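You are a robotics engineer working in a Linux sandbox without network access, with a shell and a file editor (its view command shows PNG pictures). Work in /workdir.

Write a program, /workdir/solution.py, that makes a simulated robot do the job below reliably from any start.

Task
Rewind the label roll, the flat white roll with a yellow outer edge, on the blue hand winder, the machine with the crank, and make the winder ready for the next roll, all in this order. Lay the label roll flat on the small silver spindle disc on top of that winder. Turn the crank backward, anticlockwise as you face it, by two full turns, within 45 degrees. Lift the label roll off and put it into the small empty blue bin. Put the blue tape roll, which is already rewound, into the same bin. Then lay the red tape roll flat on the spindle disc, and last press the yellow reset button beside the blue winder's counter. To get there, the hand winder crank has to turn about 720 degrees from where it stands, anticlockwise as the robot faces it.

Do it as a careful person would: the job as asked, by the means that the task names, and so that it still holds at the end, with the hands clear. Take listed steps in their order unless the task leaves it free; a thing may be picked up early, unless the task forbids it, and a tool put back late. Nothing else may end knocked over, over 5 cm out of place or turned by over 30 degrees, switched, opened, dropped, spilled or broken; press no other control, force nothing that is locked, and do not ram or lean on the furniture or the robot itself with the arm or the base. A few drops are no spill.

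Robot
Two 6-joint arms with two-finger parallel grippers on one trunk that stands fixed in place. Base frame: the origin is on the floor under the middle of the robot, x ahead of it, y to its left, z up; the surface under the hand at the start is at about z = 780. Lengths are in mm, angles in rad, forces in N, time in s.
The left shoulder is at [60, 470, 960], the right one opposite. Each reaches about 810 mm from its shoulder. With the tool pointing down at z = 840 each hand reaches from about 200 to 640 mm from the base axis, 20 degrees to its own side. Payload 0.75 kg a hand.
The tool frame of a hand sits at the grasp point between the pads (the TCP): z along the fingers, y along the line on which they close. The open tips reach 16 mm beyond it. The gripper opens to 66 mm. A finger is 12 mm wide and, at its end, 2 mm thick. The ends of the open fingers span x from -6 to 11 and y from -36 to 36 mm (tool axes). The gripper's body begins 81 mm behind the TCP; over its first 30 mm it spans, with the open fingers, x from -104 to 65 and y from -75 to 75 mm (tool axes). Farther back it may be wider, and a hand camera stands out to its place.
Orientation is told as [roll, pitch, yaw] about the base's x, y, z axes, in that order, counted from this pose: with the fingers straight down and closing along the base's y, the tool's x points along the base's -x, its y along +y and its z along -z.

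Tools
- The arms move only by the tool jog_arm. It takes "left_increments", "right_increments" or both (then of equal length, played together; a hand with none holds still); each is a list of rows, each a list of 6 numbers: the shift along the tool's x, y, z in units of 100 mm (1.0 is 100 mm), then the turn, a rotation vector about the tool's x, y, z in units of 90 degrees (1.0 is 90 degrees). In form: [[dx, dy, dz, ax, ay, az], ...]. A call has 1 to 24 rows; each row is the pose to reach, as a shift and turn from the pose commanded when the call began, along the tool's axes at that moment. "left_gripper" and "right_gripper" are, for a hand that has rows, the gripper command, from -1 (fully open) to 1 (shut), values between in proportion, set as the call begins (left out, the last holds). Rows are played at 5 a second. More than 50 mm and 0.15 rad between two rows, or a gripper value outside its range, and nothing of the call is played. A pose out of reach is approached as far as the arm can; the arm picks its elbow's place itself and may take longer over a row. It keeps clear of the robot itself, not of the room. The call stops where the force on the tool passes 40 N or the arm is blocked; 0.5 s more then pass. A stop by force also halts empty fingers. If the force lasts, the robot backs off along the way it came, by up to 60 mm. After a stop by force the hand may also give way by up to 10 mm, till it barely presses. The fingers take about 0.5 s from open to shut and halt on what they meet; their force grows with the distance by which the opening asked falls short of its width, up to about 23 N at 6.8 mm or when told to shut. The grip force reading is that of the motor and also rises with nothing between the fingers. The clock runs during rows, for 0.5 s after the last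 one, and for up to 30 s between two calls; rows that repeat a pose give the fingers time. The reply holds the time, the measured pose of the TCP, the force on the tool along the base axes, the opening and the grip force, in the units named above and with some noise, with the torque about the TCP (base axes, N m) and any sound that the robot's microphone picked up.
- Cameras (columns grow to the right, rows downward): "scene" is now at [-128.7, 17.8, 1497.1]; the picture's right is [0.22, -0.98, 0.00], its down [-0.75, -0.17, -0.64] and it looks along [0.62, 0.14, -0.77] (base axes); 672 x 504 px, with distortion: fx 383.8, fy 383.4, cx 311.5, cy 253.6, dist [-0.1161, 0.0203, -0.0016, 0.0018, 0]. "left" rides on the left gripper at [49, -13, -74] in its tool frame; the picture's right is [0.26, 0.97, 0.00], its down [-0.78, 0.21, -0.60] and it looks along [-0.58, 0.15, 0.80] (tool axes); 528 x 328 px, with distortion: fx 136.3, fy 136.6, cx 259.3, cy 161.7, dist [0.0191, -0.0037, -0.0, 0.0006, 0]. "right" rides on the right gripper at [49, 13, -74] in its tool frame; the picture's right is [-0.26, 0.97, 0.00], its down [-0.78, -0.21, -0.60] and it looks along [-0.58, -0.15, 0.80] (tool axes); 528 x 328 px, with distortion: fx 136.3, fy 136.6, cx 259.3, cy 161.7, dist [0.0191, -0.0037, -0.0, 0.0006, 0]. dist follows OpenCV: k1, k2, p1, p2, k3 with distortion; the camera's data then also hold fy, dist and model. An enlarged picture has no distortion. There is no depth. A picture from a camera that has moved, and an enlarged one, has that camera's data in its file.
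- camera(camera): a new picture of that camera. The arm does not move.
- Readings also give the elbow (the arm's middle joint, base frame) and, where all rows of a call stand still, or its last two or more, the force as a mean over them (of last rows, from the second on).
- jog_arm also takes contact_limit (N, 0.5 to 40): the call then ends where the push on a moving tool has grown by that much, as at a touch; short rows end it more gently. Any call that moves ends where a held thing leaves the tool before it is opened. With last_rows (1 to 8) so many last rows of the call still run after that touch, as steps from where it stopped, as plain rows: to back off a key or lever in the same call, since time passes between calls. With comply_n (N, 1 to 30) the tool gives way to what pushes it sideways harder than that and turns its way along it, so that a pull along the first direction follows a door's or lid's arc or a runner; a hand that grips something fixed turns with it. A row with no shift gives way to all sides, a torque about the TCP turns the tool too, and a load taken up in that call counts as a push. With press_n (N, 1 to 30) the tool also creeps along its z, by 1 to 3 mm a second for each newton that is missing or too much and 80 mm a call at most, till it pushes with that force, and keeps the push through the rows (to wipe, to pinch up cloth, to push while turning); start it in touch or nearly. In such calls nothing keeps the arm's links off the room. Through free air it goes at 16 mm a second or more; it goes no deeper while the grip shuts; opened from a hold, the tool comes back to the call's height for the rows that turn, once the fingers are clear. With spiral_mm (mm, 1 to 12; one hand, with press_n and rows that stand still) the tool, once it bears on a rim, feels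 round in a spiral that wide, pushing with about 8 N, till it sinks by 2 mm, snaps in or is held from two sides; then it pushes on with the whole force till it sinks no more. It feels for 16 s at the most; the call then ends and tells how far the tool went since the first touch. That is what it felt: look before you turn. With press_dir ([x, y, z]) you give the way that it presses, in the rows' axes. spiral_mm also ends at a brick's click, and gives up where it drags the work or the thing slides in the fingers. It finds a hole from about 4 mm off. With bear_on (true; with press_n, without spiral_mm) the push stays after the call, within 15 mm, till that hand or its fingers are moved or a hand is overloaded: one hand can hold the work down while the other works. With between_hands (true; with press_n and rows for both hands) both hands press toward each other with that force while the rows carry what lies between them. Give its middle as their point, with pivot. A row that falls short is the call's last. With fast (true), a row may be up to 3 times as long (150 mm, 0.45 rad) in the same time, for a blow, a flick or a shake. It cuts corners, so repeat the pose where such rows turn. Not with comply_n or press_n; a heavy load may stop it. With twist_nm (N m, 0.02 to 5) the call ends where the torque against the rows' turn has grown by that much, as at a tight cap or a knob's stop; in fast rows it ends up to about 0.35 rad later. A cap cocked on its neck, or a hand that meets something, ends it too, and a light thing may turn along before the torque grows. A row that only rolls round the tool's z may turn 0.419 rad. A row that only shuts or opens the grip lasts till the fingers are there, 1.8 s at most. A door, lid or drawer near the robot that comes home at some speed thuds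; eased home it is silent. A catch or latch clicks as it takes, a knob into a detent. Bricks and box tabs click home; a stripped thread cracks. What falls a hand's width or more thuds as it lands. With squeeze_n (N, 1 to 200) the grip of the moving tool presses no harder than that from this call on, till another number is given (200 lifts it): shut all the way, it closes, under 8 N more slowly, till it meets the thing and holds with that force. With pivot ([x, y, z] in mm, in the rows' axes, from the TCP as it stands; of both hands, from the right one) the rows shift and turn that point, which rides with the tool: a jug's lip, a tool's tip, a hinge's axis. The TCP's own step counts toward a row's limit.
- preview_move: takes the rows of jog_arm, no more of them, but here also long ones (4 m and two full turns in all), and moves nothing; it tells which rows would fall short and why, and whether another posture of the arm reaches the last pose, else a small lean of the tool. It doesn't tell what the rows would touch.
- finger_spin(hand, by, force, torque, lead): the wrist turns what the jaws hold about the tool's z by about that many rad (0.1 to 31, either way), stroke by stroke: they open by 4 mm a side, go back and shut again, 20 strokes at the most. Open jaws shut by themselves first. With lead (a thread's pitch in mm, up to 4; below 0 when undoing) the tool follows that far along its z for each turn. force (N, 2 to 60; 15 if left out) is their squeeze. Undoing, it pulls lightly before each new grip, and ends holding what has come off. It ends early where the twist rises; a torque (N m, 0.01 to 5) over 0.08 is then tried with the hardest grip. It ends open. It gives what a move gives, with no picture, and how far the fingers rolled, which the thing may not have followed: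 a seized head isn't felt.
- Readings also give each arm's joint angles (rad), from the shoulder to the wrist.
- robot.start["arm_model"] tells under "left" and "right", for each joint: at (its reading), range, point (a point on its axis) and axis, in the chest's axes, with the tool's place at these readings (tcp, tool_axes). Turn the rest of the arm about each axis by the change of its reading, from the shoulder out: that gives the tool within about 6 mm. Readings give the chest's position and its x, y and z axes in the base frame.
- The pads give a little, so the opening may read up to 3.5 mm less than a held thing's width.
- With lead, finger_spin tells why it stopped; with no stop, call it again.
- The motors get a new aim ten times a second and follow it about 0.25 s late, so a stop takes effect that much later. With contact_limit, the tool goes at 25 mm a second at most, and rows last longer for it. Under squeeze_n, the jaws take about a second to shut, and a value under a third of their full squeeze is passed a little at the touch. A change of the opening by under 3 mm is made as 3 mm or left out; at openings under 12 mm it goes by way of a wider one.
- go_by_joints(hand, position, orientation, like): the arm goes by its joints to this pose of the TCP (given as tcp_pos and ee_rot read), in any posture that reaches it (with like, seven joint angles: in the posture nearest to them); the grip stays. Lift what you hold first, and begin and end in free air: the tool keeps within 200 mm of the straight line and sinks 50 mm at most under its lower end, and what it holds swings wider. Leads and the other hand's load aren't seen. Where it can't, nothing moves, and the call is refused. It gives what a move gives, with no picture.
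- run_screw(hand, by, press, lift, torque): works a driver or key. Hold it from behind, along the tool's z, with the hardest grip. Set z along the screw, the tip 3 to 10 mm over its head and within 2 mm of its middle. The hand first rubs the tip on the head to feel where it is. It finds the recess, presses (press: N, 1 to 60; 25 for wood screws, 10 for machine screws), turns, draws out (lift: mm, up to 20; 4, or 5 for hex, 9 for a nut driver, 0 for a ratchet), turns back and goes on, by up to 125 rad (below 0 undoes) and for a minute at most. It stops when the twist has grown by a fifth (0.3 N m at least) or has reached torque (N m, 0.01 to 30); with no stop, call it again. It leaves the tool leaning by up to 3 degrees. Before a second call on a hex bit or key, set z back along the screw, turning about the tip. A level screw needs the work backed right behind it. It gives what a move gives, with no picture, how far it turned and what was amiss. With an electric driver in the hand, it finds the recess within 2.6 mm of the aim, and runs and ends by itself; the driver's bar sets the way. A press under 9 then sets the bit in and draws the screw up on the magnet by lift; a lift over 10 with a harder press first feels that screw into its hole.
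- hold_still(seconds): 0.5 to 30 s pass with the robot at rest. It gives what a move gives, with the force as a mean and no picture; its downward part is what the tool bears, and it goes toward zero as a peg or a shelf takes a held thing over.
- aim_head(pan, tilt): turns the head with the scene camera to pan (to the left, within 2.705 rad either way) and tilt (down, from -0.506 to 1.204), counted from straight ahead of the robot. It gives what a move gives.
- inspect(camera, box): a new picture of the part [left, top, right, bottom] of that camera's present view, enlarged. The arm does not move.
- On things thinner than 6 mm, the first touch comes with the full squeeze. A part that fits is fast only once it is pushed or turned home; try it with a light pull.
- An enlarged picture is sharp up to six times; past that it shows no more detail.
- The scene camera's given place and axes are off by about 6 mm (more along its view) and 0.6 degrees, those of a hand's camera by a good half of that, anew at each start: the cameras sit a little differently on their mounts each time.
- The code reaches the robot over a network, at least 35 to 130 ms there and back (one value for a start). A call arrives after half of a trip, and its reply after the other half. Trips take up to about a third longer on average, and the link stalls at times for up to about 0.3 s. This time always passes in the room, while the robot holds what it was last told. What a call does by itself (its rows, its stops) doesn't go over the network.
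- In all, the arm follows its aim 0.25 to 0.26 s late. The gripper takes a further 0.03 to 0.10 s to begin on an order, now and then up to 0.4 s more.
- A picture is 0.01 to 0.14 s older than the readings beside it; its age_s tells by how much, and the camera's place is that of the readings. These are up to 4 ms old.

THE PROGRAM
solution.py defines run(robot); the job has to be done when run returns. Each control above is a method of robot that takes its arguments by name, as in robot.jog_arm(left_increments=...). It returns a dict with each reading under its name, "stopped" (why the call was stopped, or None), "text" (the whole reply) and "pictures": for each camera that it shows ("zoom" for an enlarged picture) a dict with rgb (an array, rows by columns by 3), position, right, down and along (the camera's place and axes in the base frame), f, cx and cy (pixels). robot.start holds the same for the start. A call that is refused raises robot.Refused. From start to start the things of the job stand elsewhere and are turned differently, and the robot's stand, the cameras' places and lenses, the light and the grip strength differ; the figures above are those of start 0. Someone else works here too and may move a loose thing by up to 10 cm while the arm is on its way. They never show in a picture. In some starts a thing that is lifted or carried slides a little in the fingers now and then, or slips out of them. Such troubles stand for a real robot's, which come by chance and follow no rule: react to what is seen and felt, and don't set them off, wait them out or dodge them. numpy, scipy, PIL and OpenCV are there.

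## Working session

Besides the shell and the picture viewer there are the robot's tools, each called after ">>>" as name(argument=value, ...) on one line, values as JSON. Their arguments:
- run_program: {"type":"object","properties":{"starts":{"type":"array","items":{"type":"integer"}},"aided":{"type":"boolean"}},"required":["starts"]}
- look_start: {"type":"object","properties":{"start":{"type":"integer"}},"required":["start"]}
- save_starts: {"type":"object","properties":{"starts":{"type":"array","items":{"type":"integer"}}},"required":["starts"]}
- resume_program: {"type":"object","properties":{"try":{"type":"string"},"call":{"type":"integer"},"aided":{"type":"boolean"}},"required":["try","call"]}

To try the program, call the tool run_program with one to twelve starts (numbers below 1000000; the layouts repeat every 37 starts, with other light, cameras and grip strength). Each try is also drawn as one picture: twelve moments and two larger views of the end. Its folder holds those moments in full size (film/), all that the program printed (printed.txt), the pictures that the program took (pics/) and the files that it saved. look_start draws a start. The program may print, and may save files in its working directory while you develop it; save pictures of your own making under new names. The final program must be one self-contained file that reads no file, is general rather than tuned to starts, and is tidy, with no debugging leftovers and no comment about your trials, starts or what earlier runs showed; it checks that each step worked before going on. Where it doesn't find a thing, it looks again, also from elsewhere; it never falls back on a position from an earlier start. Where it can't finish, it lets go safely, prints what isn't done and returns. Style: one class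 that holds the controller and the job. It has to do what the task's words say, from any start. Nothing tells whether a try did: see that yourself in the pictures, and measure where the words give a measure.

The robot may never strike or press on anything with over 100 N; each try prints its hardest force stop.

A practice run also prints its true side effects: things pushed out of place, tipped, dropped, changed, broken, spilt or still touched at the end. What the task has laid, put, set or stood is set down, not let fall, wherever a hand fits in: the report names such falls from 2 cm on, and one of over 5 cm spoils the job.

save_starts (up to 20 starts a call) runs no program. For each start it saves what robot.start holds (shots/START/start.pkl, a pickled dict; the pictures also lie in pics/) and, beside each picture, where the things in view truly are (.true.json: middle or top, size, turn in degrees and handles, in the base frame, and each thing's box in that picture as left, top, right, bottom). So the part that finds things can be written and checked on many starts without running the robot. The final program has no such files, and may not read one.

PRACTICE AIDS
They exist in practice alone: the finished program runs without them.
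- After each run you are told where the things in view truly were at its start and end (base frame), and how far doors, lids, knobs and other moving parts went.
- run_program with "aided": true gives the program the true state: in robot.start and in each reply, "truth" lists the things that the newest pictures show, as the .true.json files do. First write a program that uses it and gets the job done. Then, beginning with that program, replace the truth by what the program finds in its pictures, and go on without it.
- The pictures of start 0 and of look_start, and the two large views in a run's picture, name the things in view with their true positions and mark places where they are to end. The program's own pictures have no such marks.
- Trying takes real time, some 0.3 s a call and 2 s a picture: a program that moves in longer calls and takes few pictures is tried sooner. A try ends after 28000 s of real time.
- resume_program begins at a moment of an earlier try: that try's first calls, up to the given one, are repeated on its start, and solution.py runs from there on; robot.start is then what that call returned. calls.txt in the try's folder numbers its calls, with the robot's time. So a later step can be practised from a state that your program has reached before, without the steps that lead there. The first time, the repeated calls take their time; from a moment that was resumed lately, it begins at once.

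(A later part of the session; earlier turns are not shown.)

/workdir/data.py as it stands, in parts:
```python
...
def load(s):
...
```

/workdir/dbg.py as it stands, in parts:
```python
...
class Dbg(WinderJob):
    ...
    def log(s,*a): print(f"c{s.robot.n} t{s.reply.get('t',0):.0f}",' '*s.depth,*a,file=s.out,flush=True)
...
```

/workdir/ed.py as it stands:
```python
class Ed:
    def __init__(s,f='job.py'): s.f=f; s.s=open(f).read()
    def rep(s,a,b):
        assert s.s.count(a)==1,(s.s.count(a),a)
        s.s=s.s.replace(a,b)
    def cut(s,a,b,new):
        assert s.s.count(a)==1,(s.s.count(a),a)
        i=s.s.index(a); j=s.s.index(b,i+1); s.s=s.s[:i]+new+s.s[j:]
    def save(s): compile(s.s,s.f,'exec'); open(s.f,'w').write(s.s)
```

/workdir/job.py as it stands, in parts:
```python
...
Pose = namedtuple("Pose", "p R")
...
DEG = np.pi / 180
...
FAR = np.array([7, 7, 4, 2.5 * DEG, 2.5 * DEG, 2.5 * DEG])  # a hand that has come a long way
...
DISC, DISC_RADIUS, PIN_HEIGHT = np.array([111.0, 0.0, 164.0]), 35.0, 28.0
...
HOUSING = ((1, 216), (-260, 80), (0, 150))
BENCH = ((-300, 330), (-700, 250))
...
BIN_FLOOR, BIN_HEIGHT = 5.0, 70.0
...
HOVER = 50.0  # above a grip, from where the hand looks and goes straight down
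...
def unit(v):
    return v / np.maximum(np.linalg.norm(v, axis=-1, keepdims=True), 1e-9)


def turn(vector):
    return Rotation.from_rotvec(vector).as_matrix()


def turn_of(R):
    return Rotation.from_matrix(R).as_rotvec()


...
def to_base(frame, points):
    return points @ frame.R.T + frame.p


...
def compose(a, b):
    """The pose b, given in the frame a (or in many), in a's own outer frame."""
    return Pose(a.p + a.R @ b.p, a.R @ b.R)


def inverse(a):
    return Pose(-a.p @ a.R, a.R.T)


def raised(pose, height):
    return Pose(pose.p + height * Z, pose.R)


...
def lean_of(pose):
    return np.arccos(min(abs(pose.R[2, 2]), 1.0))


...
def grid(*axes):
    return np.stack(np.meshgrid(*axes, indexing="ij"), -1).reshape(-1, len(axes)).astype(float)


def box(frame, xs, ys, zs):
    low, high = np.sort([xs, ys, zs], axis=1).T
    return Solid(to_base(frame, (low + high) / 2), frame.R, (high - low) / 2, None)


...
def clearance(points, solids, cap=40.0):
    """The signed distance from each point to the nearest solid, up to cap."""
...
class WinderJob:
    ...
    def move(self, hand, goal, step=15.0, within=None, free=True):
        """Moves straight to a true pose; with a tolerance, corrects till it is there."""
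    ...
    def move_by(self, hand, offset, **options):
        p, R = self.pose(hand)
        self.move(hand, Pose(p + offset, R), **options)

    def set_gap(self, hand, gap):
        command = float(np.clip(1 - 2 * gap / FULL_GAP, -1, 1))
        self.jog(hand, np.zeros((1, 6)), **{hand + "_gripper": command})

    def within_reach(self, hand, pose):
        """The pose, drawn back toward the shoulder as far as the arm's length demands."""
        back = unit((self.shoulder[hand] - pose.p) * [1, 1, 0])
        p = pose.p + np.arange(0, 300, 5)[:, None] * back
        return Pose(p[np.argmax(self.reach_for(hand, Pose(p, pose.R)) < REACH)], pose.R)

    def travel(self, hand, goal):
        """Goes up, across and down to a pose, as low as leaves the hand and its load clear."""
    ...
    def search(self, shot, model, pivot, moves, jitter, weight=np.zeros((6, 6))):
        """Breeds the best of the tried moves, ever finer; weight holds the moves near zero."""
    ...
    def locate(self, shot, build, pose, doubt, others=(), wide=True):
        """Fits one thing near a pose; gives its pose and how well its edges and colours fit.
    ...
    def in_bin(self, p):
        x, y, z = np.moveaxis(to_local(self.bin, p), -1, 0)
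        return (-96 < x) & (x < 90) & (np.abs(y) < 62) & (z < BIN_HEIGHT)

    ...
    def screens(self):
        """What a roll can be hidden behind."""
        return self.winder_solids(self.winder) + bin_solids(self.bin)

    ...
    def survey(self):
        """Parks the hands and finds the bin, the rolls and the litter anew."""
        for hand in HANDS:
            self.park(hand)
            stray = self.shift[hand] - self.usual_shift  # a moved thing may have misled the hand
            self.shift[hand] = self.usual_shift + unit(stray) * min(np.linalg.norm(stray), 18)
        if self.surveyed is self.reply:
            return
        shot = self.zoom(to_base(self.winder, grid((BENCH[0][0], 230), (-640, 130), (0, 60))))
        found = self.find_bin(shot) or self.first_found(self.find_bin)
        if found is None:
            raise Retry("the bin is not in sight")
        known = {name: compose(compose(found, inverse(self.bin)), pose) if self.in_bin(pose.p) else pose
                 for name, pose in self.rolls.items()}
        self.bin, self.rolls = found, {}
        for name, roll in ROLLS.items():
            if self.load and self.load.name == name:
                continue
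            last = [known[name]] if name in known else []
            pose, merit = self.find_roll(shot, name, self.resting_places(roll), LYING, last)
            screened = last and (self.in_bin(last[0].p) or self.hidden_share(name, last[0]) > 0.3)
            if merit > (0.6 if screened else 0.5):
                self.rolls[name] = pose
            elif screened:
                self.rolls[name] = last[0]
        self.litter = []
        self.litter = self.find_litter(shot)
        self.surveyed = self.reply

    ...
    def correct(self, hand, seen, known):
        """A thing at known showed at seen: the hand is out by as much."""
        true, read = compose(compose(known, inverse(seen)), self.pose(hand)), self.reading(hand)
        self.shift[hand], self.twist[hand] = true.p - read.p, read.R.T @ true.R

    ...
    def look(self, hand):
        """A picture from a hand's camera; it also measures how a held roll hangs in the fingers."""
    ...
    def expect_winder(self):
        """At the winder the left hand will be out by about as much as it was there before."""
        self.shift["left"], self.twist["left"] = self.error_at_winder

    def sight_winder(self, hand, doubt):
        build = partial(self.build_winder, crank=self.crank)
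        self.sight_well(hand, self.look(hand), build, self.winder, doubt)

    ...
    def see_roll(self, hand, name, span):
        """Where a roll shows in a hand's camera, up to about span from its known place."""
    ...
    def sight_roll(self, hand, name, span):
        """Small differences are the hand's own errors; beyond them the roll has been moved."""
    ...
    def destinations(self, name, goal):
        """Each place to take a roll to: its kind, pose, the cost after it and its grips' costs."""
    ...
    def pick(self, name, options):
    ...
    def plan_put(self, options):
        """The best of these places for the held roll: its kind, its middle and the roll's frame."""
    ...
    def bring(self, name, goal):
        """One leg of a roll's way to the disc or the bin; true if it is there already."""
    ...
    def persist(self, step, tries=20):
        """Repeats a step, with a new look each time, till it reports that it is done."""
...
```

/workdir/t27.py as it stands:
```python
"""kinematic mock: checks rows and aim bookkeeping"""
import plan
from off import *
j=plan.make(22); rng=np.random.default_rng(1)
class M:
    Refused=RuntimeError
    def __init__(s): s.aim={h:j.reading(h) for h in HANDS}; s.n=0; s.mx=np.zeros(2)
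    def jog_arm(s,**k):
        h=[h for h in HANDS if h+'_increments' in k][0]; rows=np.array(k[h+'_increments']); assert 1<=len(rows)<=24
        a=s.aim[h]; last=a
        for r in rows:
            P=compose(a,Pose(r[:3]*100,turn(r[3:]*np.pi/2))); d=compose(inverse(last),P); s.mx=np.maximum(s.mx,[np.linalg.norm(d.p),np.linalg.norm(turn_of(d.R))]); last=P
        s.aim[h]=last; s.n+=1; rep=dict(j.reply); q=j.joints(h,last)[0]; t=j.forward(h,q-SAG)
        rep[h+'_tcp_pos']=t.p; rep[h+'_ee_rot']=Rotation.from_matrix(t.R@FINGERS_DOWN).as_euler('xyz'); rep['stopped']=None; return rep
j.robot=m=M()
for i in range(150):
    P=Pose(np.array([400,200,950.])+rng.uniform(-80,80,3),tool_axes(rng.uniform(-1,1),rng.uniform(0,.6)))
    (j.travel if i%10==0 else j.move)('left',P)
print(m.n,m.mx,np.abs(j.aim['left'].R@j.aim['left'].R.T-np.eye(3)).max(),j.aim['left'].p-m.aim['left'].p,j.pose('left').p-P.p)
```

```bash
cd /workdir; cat > t28.py <<'E'
import glob,re,pickle,numpy as np
np.set_printoptions(precision=0,suppress=True,linewidth=200)
for d in sorted(glob.glob('runs/0*_start*')):
    try: L=open(d+'/log.txt').read().split('\n')
    except: continue
    for i,l in enumerate(L):
        if 'EXC' in l and 'left the tool' in l and ' bring ' in l:
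            g=[x for x in L[:i] if re.search(r'gap . 0 ->',x)][-1]; gi=L.index(g); mv=[x for x in L[:gi] if ' move ' in x][-1]
            pk=[x for x in L[:i] if ' pick ' in x and 'EXC' not in x][-1].split('pick ')[1]
            k=int(re.search(r'#(\d+)',l)[1]); o=''
            for kk in (k+1,k+2):
                try: raw,st,tr=pickle.load(open(f'{d}/raw/{kk:03d}.pkl','rb'))
                except: continue
                if raw['cam']=='scene':
                    o=[(np.array(t['centre']),{a:b for a,b in t.items() if 'tilt' in a or 'lean' in a}) for t in tr or [] if 'roll' in t['name'] and 'roller' not in t['name'] and 'centre' in t]; break
            print(d[5:],pk,g.split()[:2],l.split()[:2],re.search(r'\[.*?\]',mv)[0],re.search(r'row \d+',l)[0],o)
E
python3 t28.py
```

```text
011_start1 red tape roll ['c263', 't412'] ['c264', 't414'] [400 168 804] row 6 [(array([ 354., -100.,  797.]), {'tilt': 0}), (array([402., -25., 793.]), {'tilt': 0}), (array([372., 142., 789.]), {'tilt': 0})]
012_start29 blue tape roll ['c224', 't350'] ['c227', 't354'] [552 -105 804] row 6 [(array([ 364., -164.,  797.]), {'tilt': 0}), (array([530., -99., 789.]), {'tilt': 0}), (array([ 673., -115.,  789.]), {'tilt': 0})]
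012_start9 red tape roll ['c300', 't438'] ['c303', 't441'] [682 -225 802] row 5 [(array([ 473., -139.,  797.]), {'tilt': 0}), (array([ 391., -118.,  793.]), {'tilt': 0}), (array([ 675., -216.,  789.]), {'tilt': 0})]
013_start13 red tape roll ['c273', 't398'] ['c276', 't402'] [623 -171 804] row 6 [(array([ 335., -152.,  797.]), {'tilt': 0}), (array([ 422., -154.,  793.]), {'tilt': 0}), (array([ 591., -131.,  789.]), {'tilt': 0})]
015_start60 red tape roll ['c318', 't506'] ['c321', 't512'] [420 97 804] row 5 [(array([ 368., -136.,  797.]), {'tilt': 0}), (array([431., -75., 793.]), {'tilt': 0}), (array([425.,  69., 789.]), {'tilt': 0})]
015_start60 red tape roll ['c333', 't534'] ['c334', 't537'] [445 76 803] row 5 [(array([ 368., -136.,  797.]), {'tilt': 0}), (array([431., -75., 793.]), {'tilt': 0}), (array([427.,  63., 789.]), {'tilt': 0})]
015_start65 red tape roll ['c342', 't503'] ['c343', 't505'] [628 -81 803] row 5 [(array([ 405., -244.,  797.]), {'tilt': 0}), (array([ 334., -193.,  793.]), {'tilt': 0}), (array([664., -97., 789.]), {'tilt': 0})]
015_start67 label roll ['c31', 't47'] ['c34', 't52'] [380 105 807] row 5 [(array([381.,  56., 793.]), {'tilt': 0}), (array([533.,   7., 789.]), {'tilt': 0}), (array([565., -99., 789.]), {'tilt': 0})]
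```

```bash
cd /workdir; python3 - <<'E'
from ed import Ed
e=Ed()
e.rep("np.minimum(np.arange(30, 91, 15) * DEG, abs(to_go))","np.minimum(np.arange(30, 76, 15) * DEG, abs(to_go))")
e.rep("grid(lengths, np.arange(-40, 66, 5) * DEG).T","grid(lengths, np.arange(-20, 61, 5) * DEG).T")
e.rep("FAR = np.array(","LEANING = np.array([9, 9, 7, 14 * DEG, 14 * DEG, 0])  # at one that has fallen on something\nFAR = np.array(")
e.cut('''        """Where the middle of a roll may be when it lies flat''',"        taken = [",'''        """Where the middle of a roll may be when it lies flat: bench, bin, winder and disc."""
        bench = to_base(self.winder, grid(*(np.arange(a, b, 6) for a, b in BENCH), [0]))
        bench = bench[clearance(bench + 10 * Z, [box(self.winder, *HOUSING)]) > 30]
        bench[self.in_bin(bench), 2] += BIN_FLOOR
        top = grid(*(np.arange(a, b, 5) for a, b in HOUSING[:2]), [HOUSING[2][1] + 1])
        top[np.linalg.norm((top - DISC)[:, :2], axis=1) < DISC_RADIUS + roll.radius, 2] = DISC[2]
        places = np.vstack([bench, to_base(self.winder, top)]) + Z * roll.height / 2
''')
e.cut("        fits = [self.locate(shot, build, guess, doubt, self.screens()) for guess in guesses]","    def screens",'''        fits = [self.locate(shot, build, guess, doubt, self.screens()) for guess in guesses]
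        fits.sort(key=lambda fit: -fit[1].prod())
        pose, score = fits[0]
        if score[0] < 0.7:
            starts = [raised(fit[0], 8) for fit in (fits[0], fits[0], fits[1])]
            for _ in range(2):
                leant = max((self.locate(shot, build, start, LEANING, self.screens()) for start in starts),
                            key=lambda fit: fit[1].prod())
                starts = [leant[0]] * 2
                if leant[1].prod() > score.prod() + 0.1 and leant[1][0] > 0.5:
                    pose, score = leant
        return pose, score[0] * (score[1] > 0.3)

''')
e.cut('''        """Small differences are the hand's own errors; beyond them the roll has been moved."""''',"        self.correct(hand, seen, self.rolls[name])",'''        """Small differences are the hand's own errors; beyond them the roll has moved or leans."""
        known, seen = self.rolls[name], self.see_roll(hand, name, span)
        offset = (seen.p - known.p) * [1, 1, 0]
        moved = unit(offset) * max(np.linalg.norm(offset) - 18, 0)
        leans = min(lean_of(known), lean_of(seen)) > 6 * DEG or lean_of(compose(inverse(known), seen)) > 8 * DEG
        self.rolls[name] = Pose(known.p + moved, seen.R if leans else known.R)
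''')
e.cut("        self.travel(hand, raised(compose(self.rolls[name], grip), HOVER + 10))","        self.set_gap(hand, 0)\n        del",'''
        def above(height):
            return compose(self.rolls[name], raised(grip, height))

        self.travel(hand, above(HOVER + 10))
        for span, height in ((110, roll.depth + 14), (30, 0)):
            self.sight_roll(hand, name, span)
            self.move(hand, above(roll.depth + 14), within=2.5)
            self.move(hand, above(height), step=6, within=2.5)
''')
e.rep("        self.set_gap(hand, 0)\n        del self.rolls[name]\n","        self.set_gap(hand, 0)\n        lifted = self.within_reach(hand, raised(above(0), HOVER))\n        del self.rolls[name]\n")
e.rep("        self.move(hand, self.within_reach(hand, raised(goal, HOVER)), step=10)\n","        self.move(hand, lifted, step=10)\n")
e.save()
E
grep -n "def pick" -A36 job.py; cat dev.py | head -30; cat e1.py | head
```

```text
1237:    def pick(self, name, options):
1238-        roll = ROLLS[name]
1239-        onward = np.min([after + costs for _, _, after, costs in options], 0)
1240-        total = self.grip_costs(name, self.rolls[name]) + onward
1241-        if total.min() > 2 * TOO_COSTLY:
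1242-            raise Retry(f"there is no way to take the {name}")
1243-        hand, tilt, side = GRIPS[total.argmin()]
1244-        grip = wall_grip(roll, tilt, side)
1245-        solids = self.solids(name, self.rolls[name])
1246-        self.rolls[name] = self.best_yaw(hand, grip, self.rolls[name], open_gap(roll), solids)[1]
1247-        self.set_gap(hand, open_gap(roll))
1248-
1249-        def above(height):
1250-            return compose(self.rolls[name], raised(grip, height))
1251-
1252-        self.travel(hand, above(HOVER + 10))
1253-        for span, height in ((110, roll.depth + 14), (30, 0)):
1254-            self.sight_roll(hand, name, span)
1255-            self.move(hand, above(roll.depth + 14), within=2.5)
1256-            self.move(hand, above(height), step=6, within=2.5)
1257-        self.set_gap(hand, 0)
1258-        lifted = self.within_reach(hand, raised(above(0), HOVER))
1259-        del self.rolls[name]
1260-        if not 6 < self.gap(hand) < roll.radius - roll.hole + 7:
1261-            self.set_gap(hand, open_gap(roll))
1262-            raise Retry(f"the grip missed the {name}")
1263-        self.load = Load(hand, name, grip)
1264-        self.move(hand, lifted, step=10)
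1265-
1266-    def plan_put(self, options):
1267-        """The best of these places for the held roll: its kind, its middle and the roll's frame."""
1268-        hand, name, grip = self.load
1269-        roll, plans = ROLLS[name], []
1270-        for kind, place, after, _ in options:
1271-            solids = self.solids(work=place)
1272-            for lean in np.array([0, -5, 5, -10, 10]) * DEG:
1273-                leant = compose(Pose(Z * roll.radius * abs(lean), about(Y, lean)), grip)
import numpy as np, pickle, cv2
from scipy.spatial.transform import Rotation as Rot
np.set_printoptions(precision=1,suppress=True,linewidth=160)
R0=np.diag([-1.,1,-1])
def rot(rpy): return Rot.from_euler('xyz',rpy).as_matrix()@R0
def rpy(R): return Rot.from_matrix(R@R0).as_euler('xyz')
def tool(yaw,tilt): return Rot.from_euler('yz',[-tilt,yaw],degrees=True).as_matrix()@R0
def proj(p,P):
    d=np.asarray(P,float)-p['position']; z=d@p['along']; x=d@p['right']/z; y=d@p['down']/z
    if 'dist' in p:
        k1,k2,p1,p2,k3=p['dist']; r2=x*x+y*y; k=1+k1*r2+k2*r2*r2
        x,y=x*k+2*p1*x*y+p2*(r2+2*x*x), y*k+p1*(r2+2*y*y)+2*p2*x*y
    return np.stack([p['f']*x+p['cx'],p.get('fy',p['f'])*y+p['cy']],-1)
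def ray(p,uv):
    uv=np.asarray(uv,float).reshape(-1,1,2)
    K=np.array([[p['f'],0,p['cx']],[0,p.get('fy',p['f']),p['cy']],[0,0,1]])
    n=cv2.undistortPoints(uv,K,np.array(p.get('dist',np.zeros(5)),float))[:,0]
    return n[:,:1]*p['right']+n[:,1:]*p['down']+p['along']
class D:
    def __init__(s,robot): s.robot=robot; s.r=robot.start; s.log=[]; s.cam=dict(robot.start['pictures'])
    def pose(s,h): return np.array(s.r[h+'_tcp_pos']),rot(s.r[h+'_ee_rot'])
    def show(s,h,tag=''):
        r=s.r; print(tag,'t',r['t'],r[h+'_tcp_pos'],r[h+'_ee_rot'],'F',r[h+'_ft_force'],'op',r[h+'_opening'],r[h+'_gripper_force'],'q',r[h+'_joint angles'],r['stopped'] or '')
    def go(s,h,p,R,**k):
        try: s.r=s.robot.go_by_joints(hand=h,position=list(map(float,p)),orientation=list(map(float,rpy(R))),**k)
        except s.robot.Refused as e: print('refused',p,e); return False
        s.show(h,f'go {np.array(p)} {rpy(R).round(3).tolist()}'); return True
    def move(s,h,p,R=None,step=25,hold=0,quiet=False,**k):
        p0,Rm=s.pose(h); R=Rm if R is None else R
        d=Rm.T@(np.array(p)-p0); w=Rot.from_matrix(Rm.T@R).as_rotvec()
from ed import Ed
e=Ed()
e.rep("if merit > (0.6 if screened else 0.45):","if merit > (0.6 if screened else 0.5):")
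e.rep('self.shift["right"] = self.shift["left"] / 2  # the scene camera\'s error is common to both','self.shift["right"] = 0.7 * self.shift["left"]  # the scene camera\'s error is common to both')
e.rep('''        error = compose(guesses[0], inverse(seen))
        p = self.pose(hand).p
        if score < 0.4 or np.linalg.norm(to_base(error, p) - p) > 38 or np.linalg.norm(turn_of(error.R)) > 0.25:
''','''        error, p = compose(guesses[0], inverse(seen)), self.pose(hand).p
        shift, twist = np.linalg.norm([to_base(error, p) - p, turn_of(error.R)], axis=1)
        if score < 0.4 or shift > 10 + 2.6 * mm or twist > 14 * DEG:
```

```bash
cd /workdir; python3 - <<'E'
from ed import Ed
e=Ed()
e.rep("leans = min(lean_of(known), lean_of(seen)) > 6 * DEG or lean_of(compose(inverse(known), seen)) > 8 * DEG","leans = lean_of(known) > 6 * DEG or lean_of(seen) > 11 * DEG")
e.rep("def turn(vector):",'''def capped(v, length):
    return unit(v) * min(np.linalg.norm(v), length)


def turn(vector):''')
e.rep('''            stray = self.shift[hand] - self.usual_shift  # a moved thing may have misled the hand
            self.shift[hand] = self.usual_shift + unit(stray) * min(np.linalg.norm(stray), 18)
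''','''            # A thing that was moved may have misled the hand.
            self.shift[hand] = self.usual_shift + capped(self.shift[hand] - self.usual_shift, 18)
            self.twist[hand] = turn(capped(turn_of(self.twist[hand]), 7 * DEG))
''')
e.rep("        moved = unit(offset) * max(np.linalg.norm(offset) - 18, 0)\n","        moved = offset - capped(offset, 18)\n")
e.save()
E
cat > exp1.py <<'E'
"""dev experiment: the label roll is let fall at awkward places; the program has to carry on"""
import dbg,os,re
from job import *
def fn(s):
    s.persist(s.get_ready)
    n=int(abs(s.robot.start['left_tcp_pos'][0]*10))
    name='label roll'; opts=s.destinations(name,'disc'); s.pick(name,opts); hand=s.load.hand
    kind=CASE(s); a=(n%8)*np.pi/4
    s.expect_winder(); shot=s.look(hand); _,place,frame=s.plan_put(opts)
    s.travel(hand,s.within_reach(hand,compose(raised(frame,50),s.load.grip)))
    try: s.sight_winder(hand,FAR)
    except Retry: pass
    off=kind*np.array([-abs(np.cos(a)),np.sin(a),0])
    s.move(hand,s.within_reach(hand,compose(Pose(frame.p+off+50*Z,frame.R),s.load.grip)))
    s.log('DROP',off); s.set_gap(hand,45); s.load=None; s.move_by(hand,20*Z); s.robot.hold_still(seconds=1)
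    s.log('done',s.persist(lambda:s.bring(name,'bin'),6))
CASE=lambda s:(28,36,44,55)[int(abs(s.robot.start['right_tcp_pos'][0]*10))%4]
def run(robot): dbg.run(robot,fn)
E
cat > solution.py <<'E'
import sys
sys.path.insert(0,'/workdir')
from exp1 import run
E
python3 - <<'E'
import pickle
for s in range(37):
    try: d=pickle.load(open(f'/workdir/shots/{s}/start.pkl','rb'))
    except: continue
    print(s,(28,36,44,55)[int(abs(d['right_tcp_pos'][0]*10))%4],int(abs(d['left_tcp_pos'][0]*10))%8,end=' | ')
E
python3 t27.py; python3 t23.py HOME=1
```

```text
0 36 2 | 1 44 5 | 2 44 1 | 3 55 1 | 4 55 1 | 5 44 7 | 6 36 2 | 7 36 7 | 8 28 0 | 9 55 1 | 10 44 2 | 11 44 1 | 12 36 2 | 13 28 5 | 14 28 3 | 15 55 6 | 16 44 1 | 17 55 4 | 18 28 5 | 19 44 7 | 20 44 2 | 21 36 3 | 22 44 0 | 23 44 5 | 24 36 1 | 25 28 7 | 26 28 0 | 27 55 6 | 28 28 2 | 29 55 1 | 30 36 2 | 31 44 7 | 32 28 2 | 33 44 1 | 34 44 3 | 35 28 4 | 36 44 4 | 150 [34.88  0.13] 3.3306690738754696e-15 [-0. -0.  0.] [-2.16  0.31  0.93]
70 fail 0 mean [ 1.74 -0.12  0.3 ] rms [2.25 1.08 1.14] score [0.53 0.63 0.71]
Counter({'[0 -30 0]': 30, '[0 0 0]': 24, '[0 -60 0]': 15, '[-30 -90 0]': 1})
```

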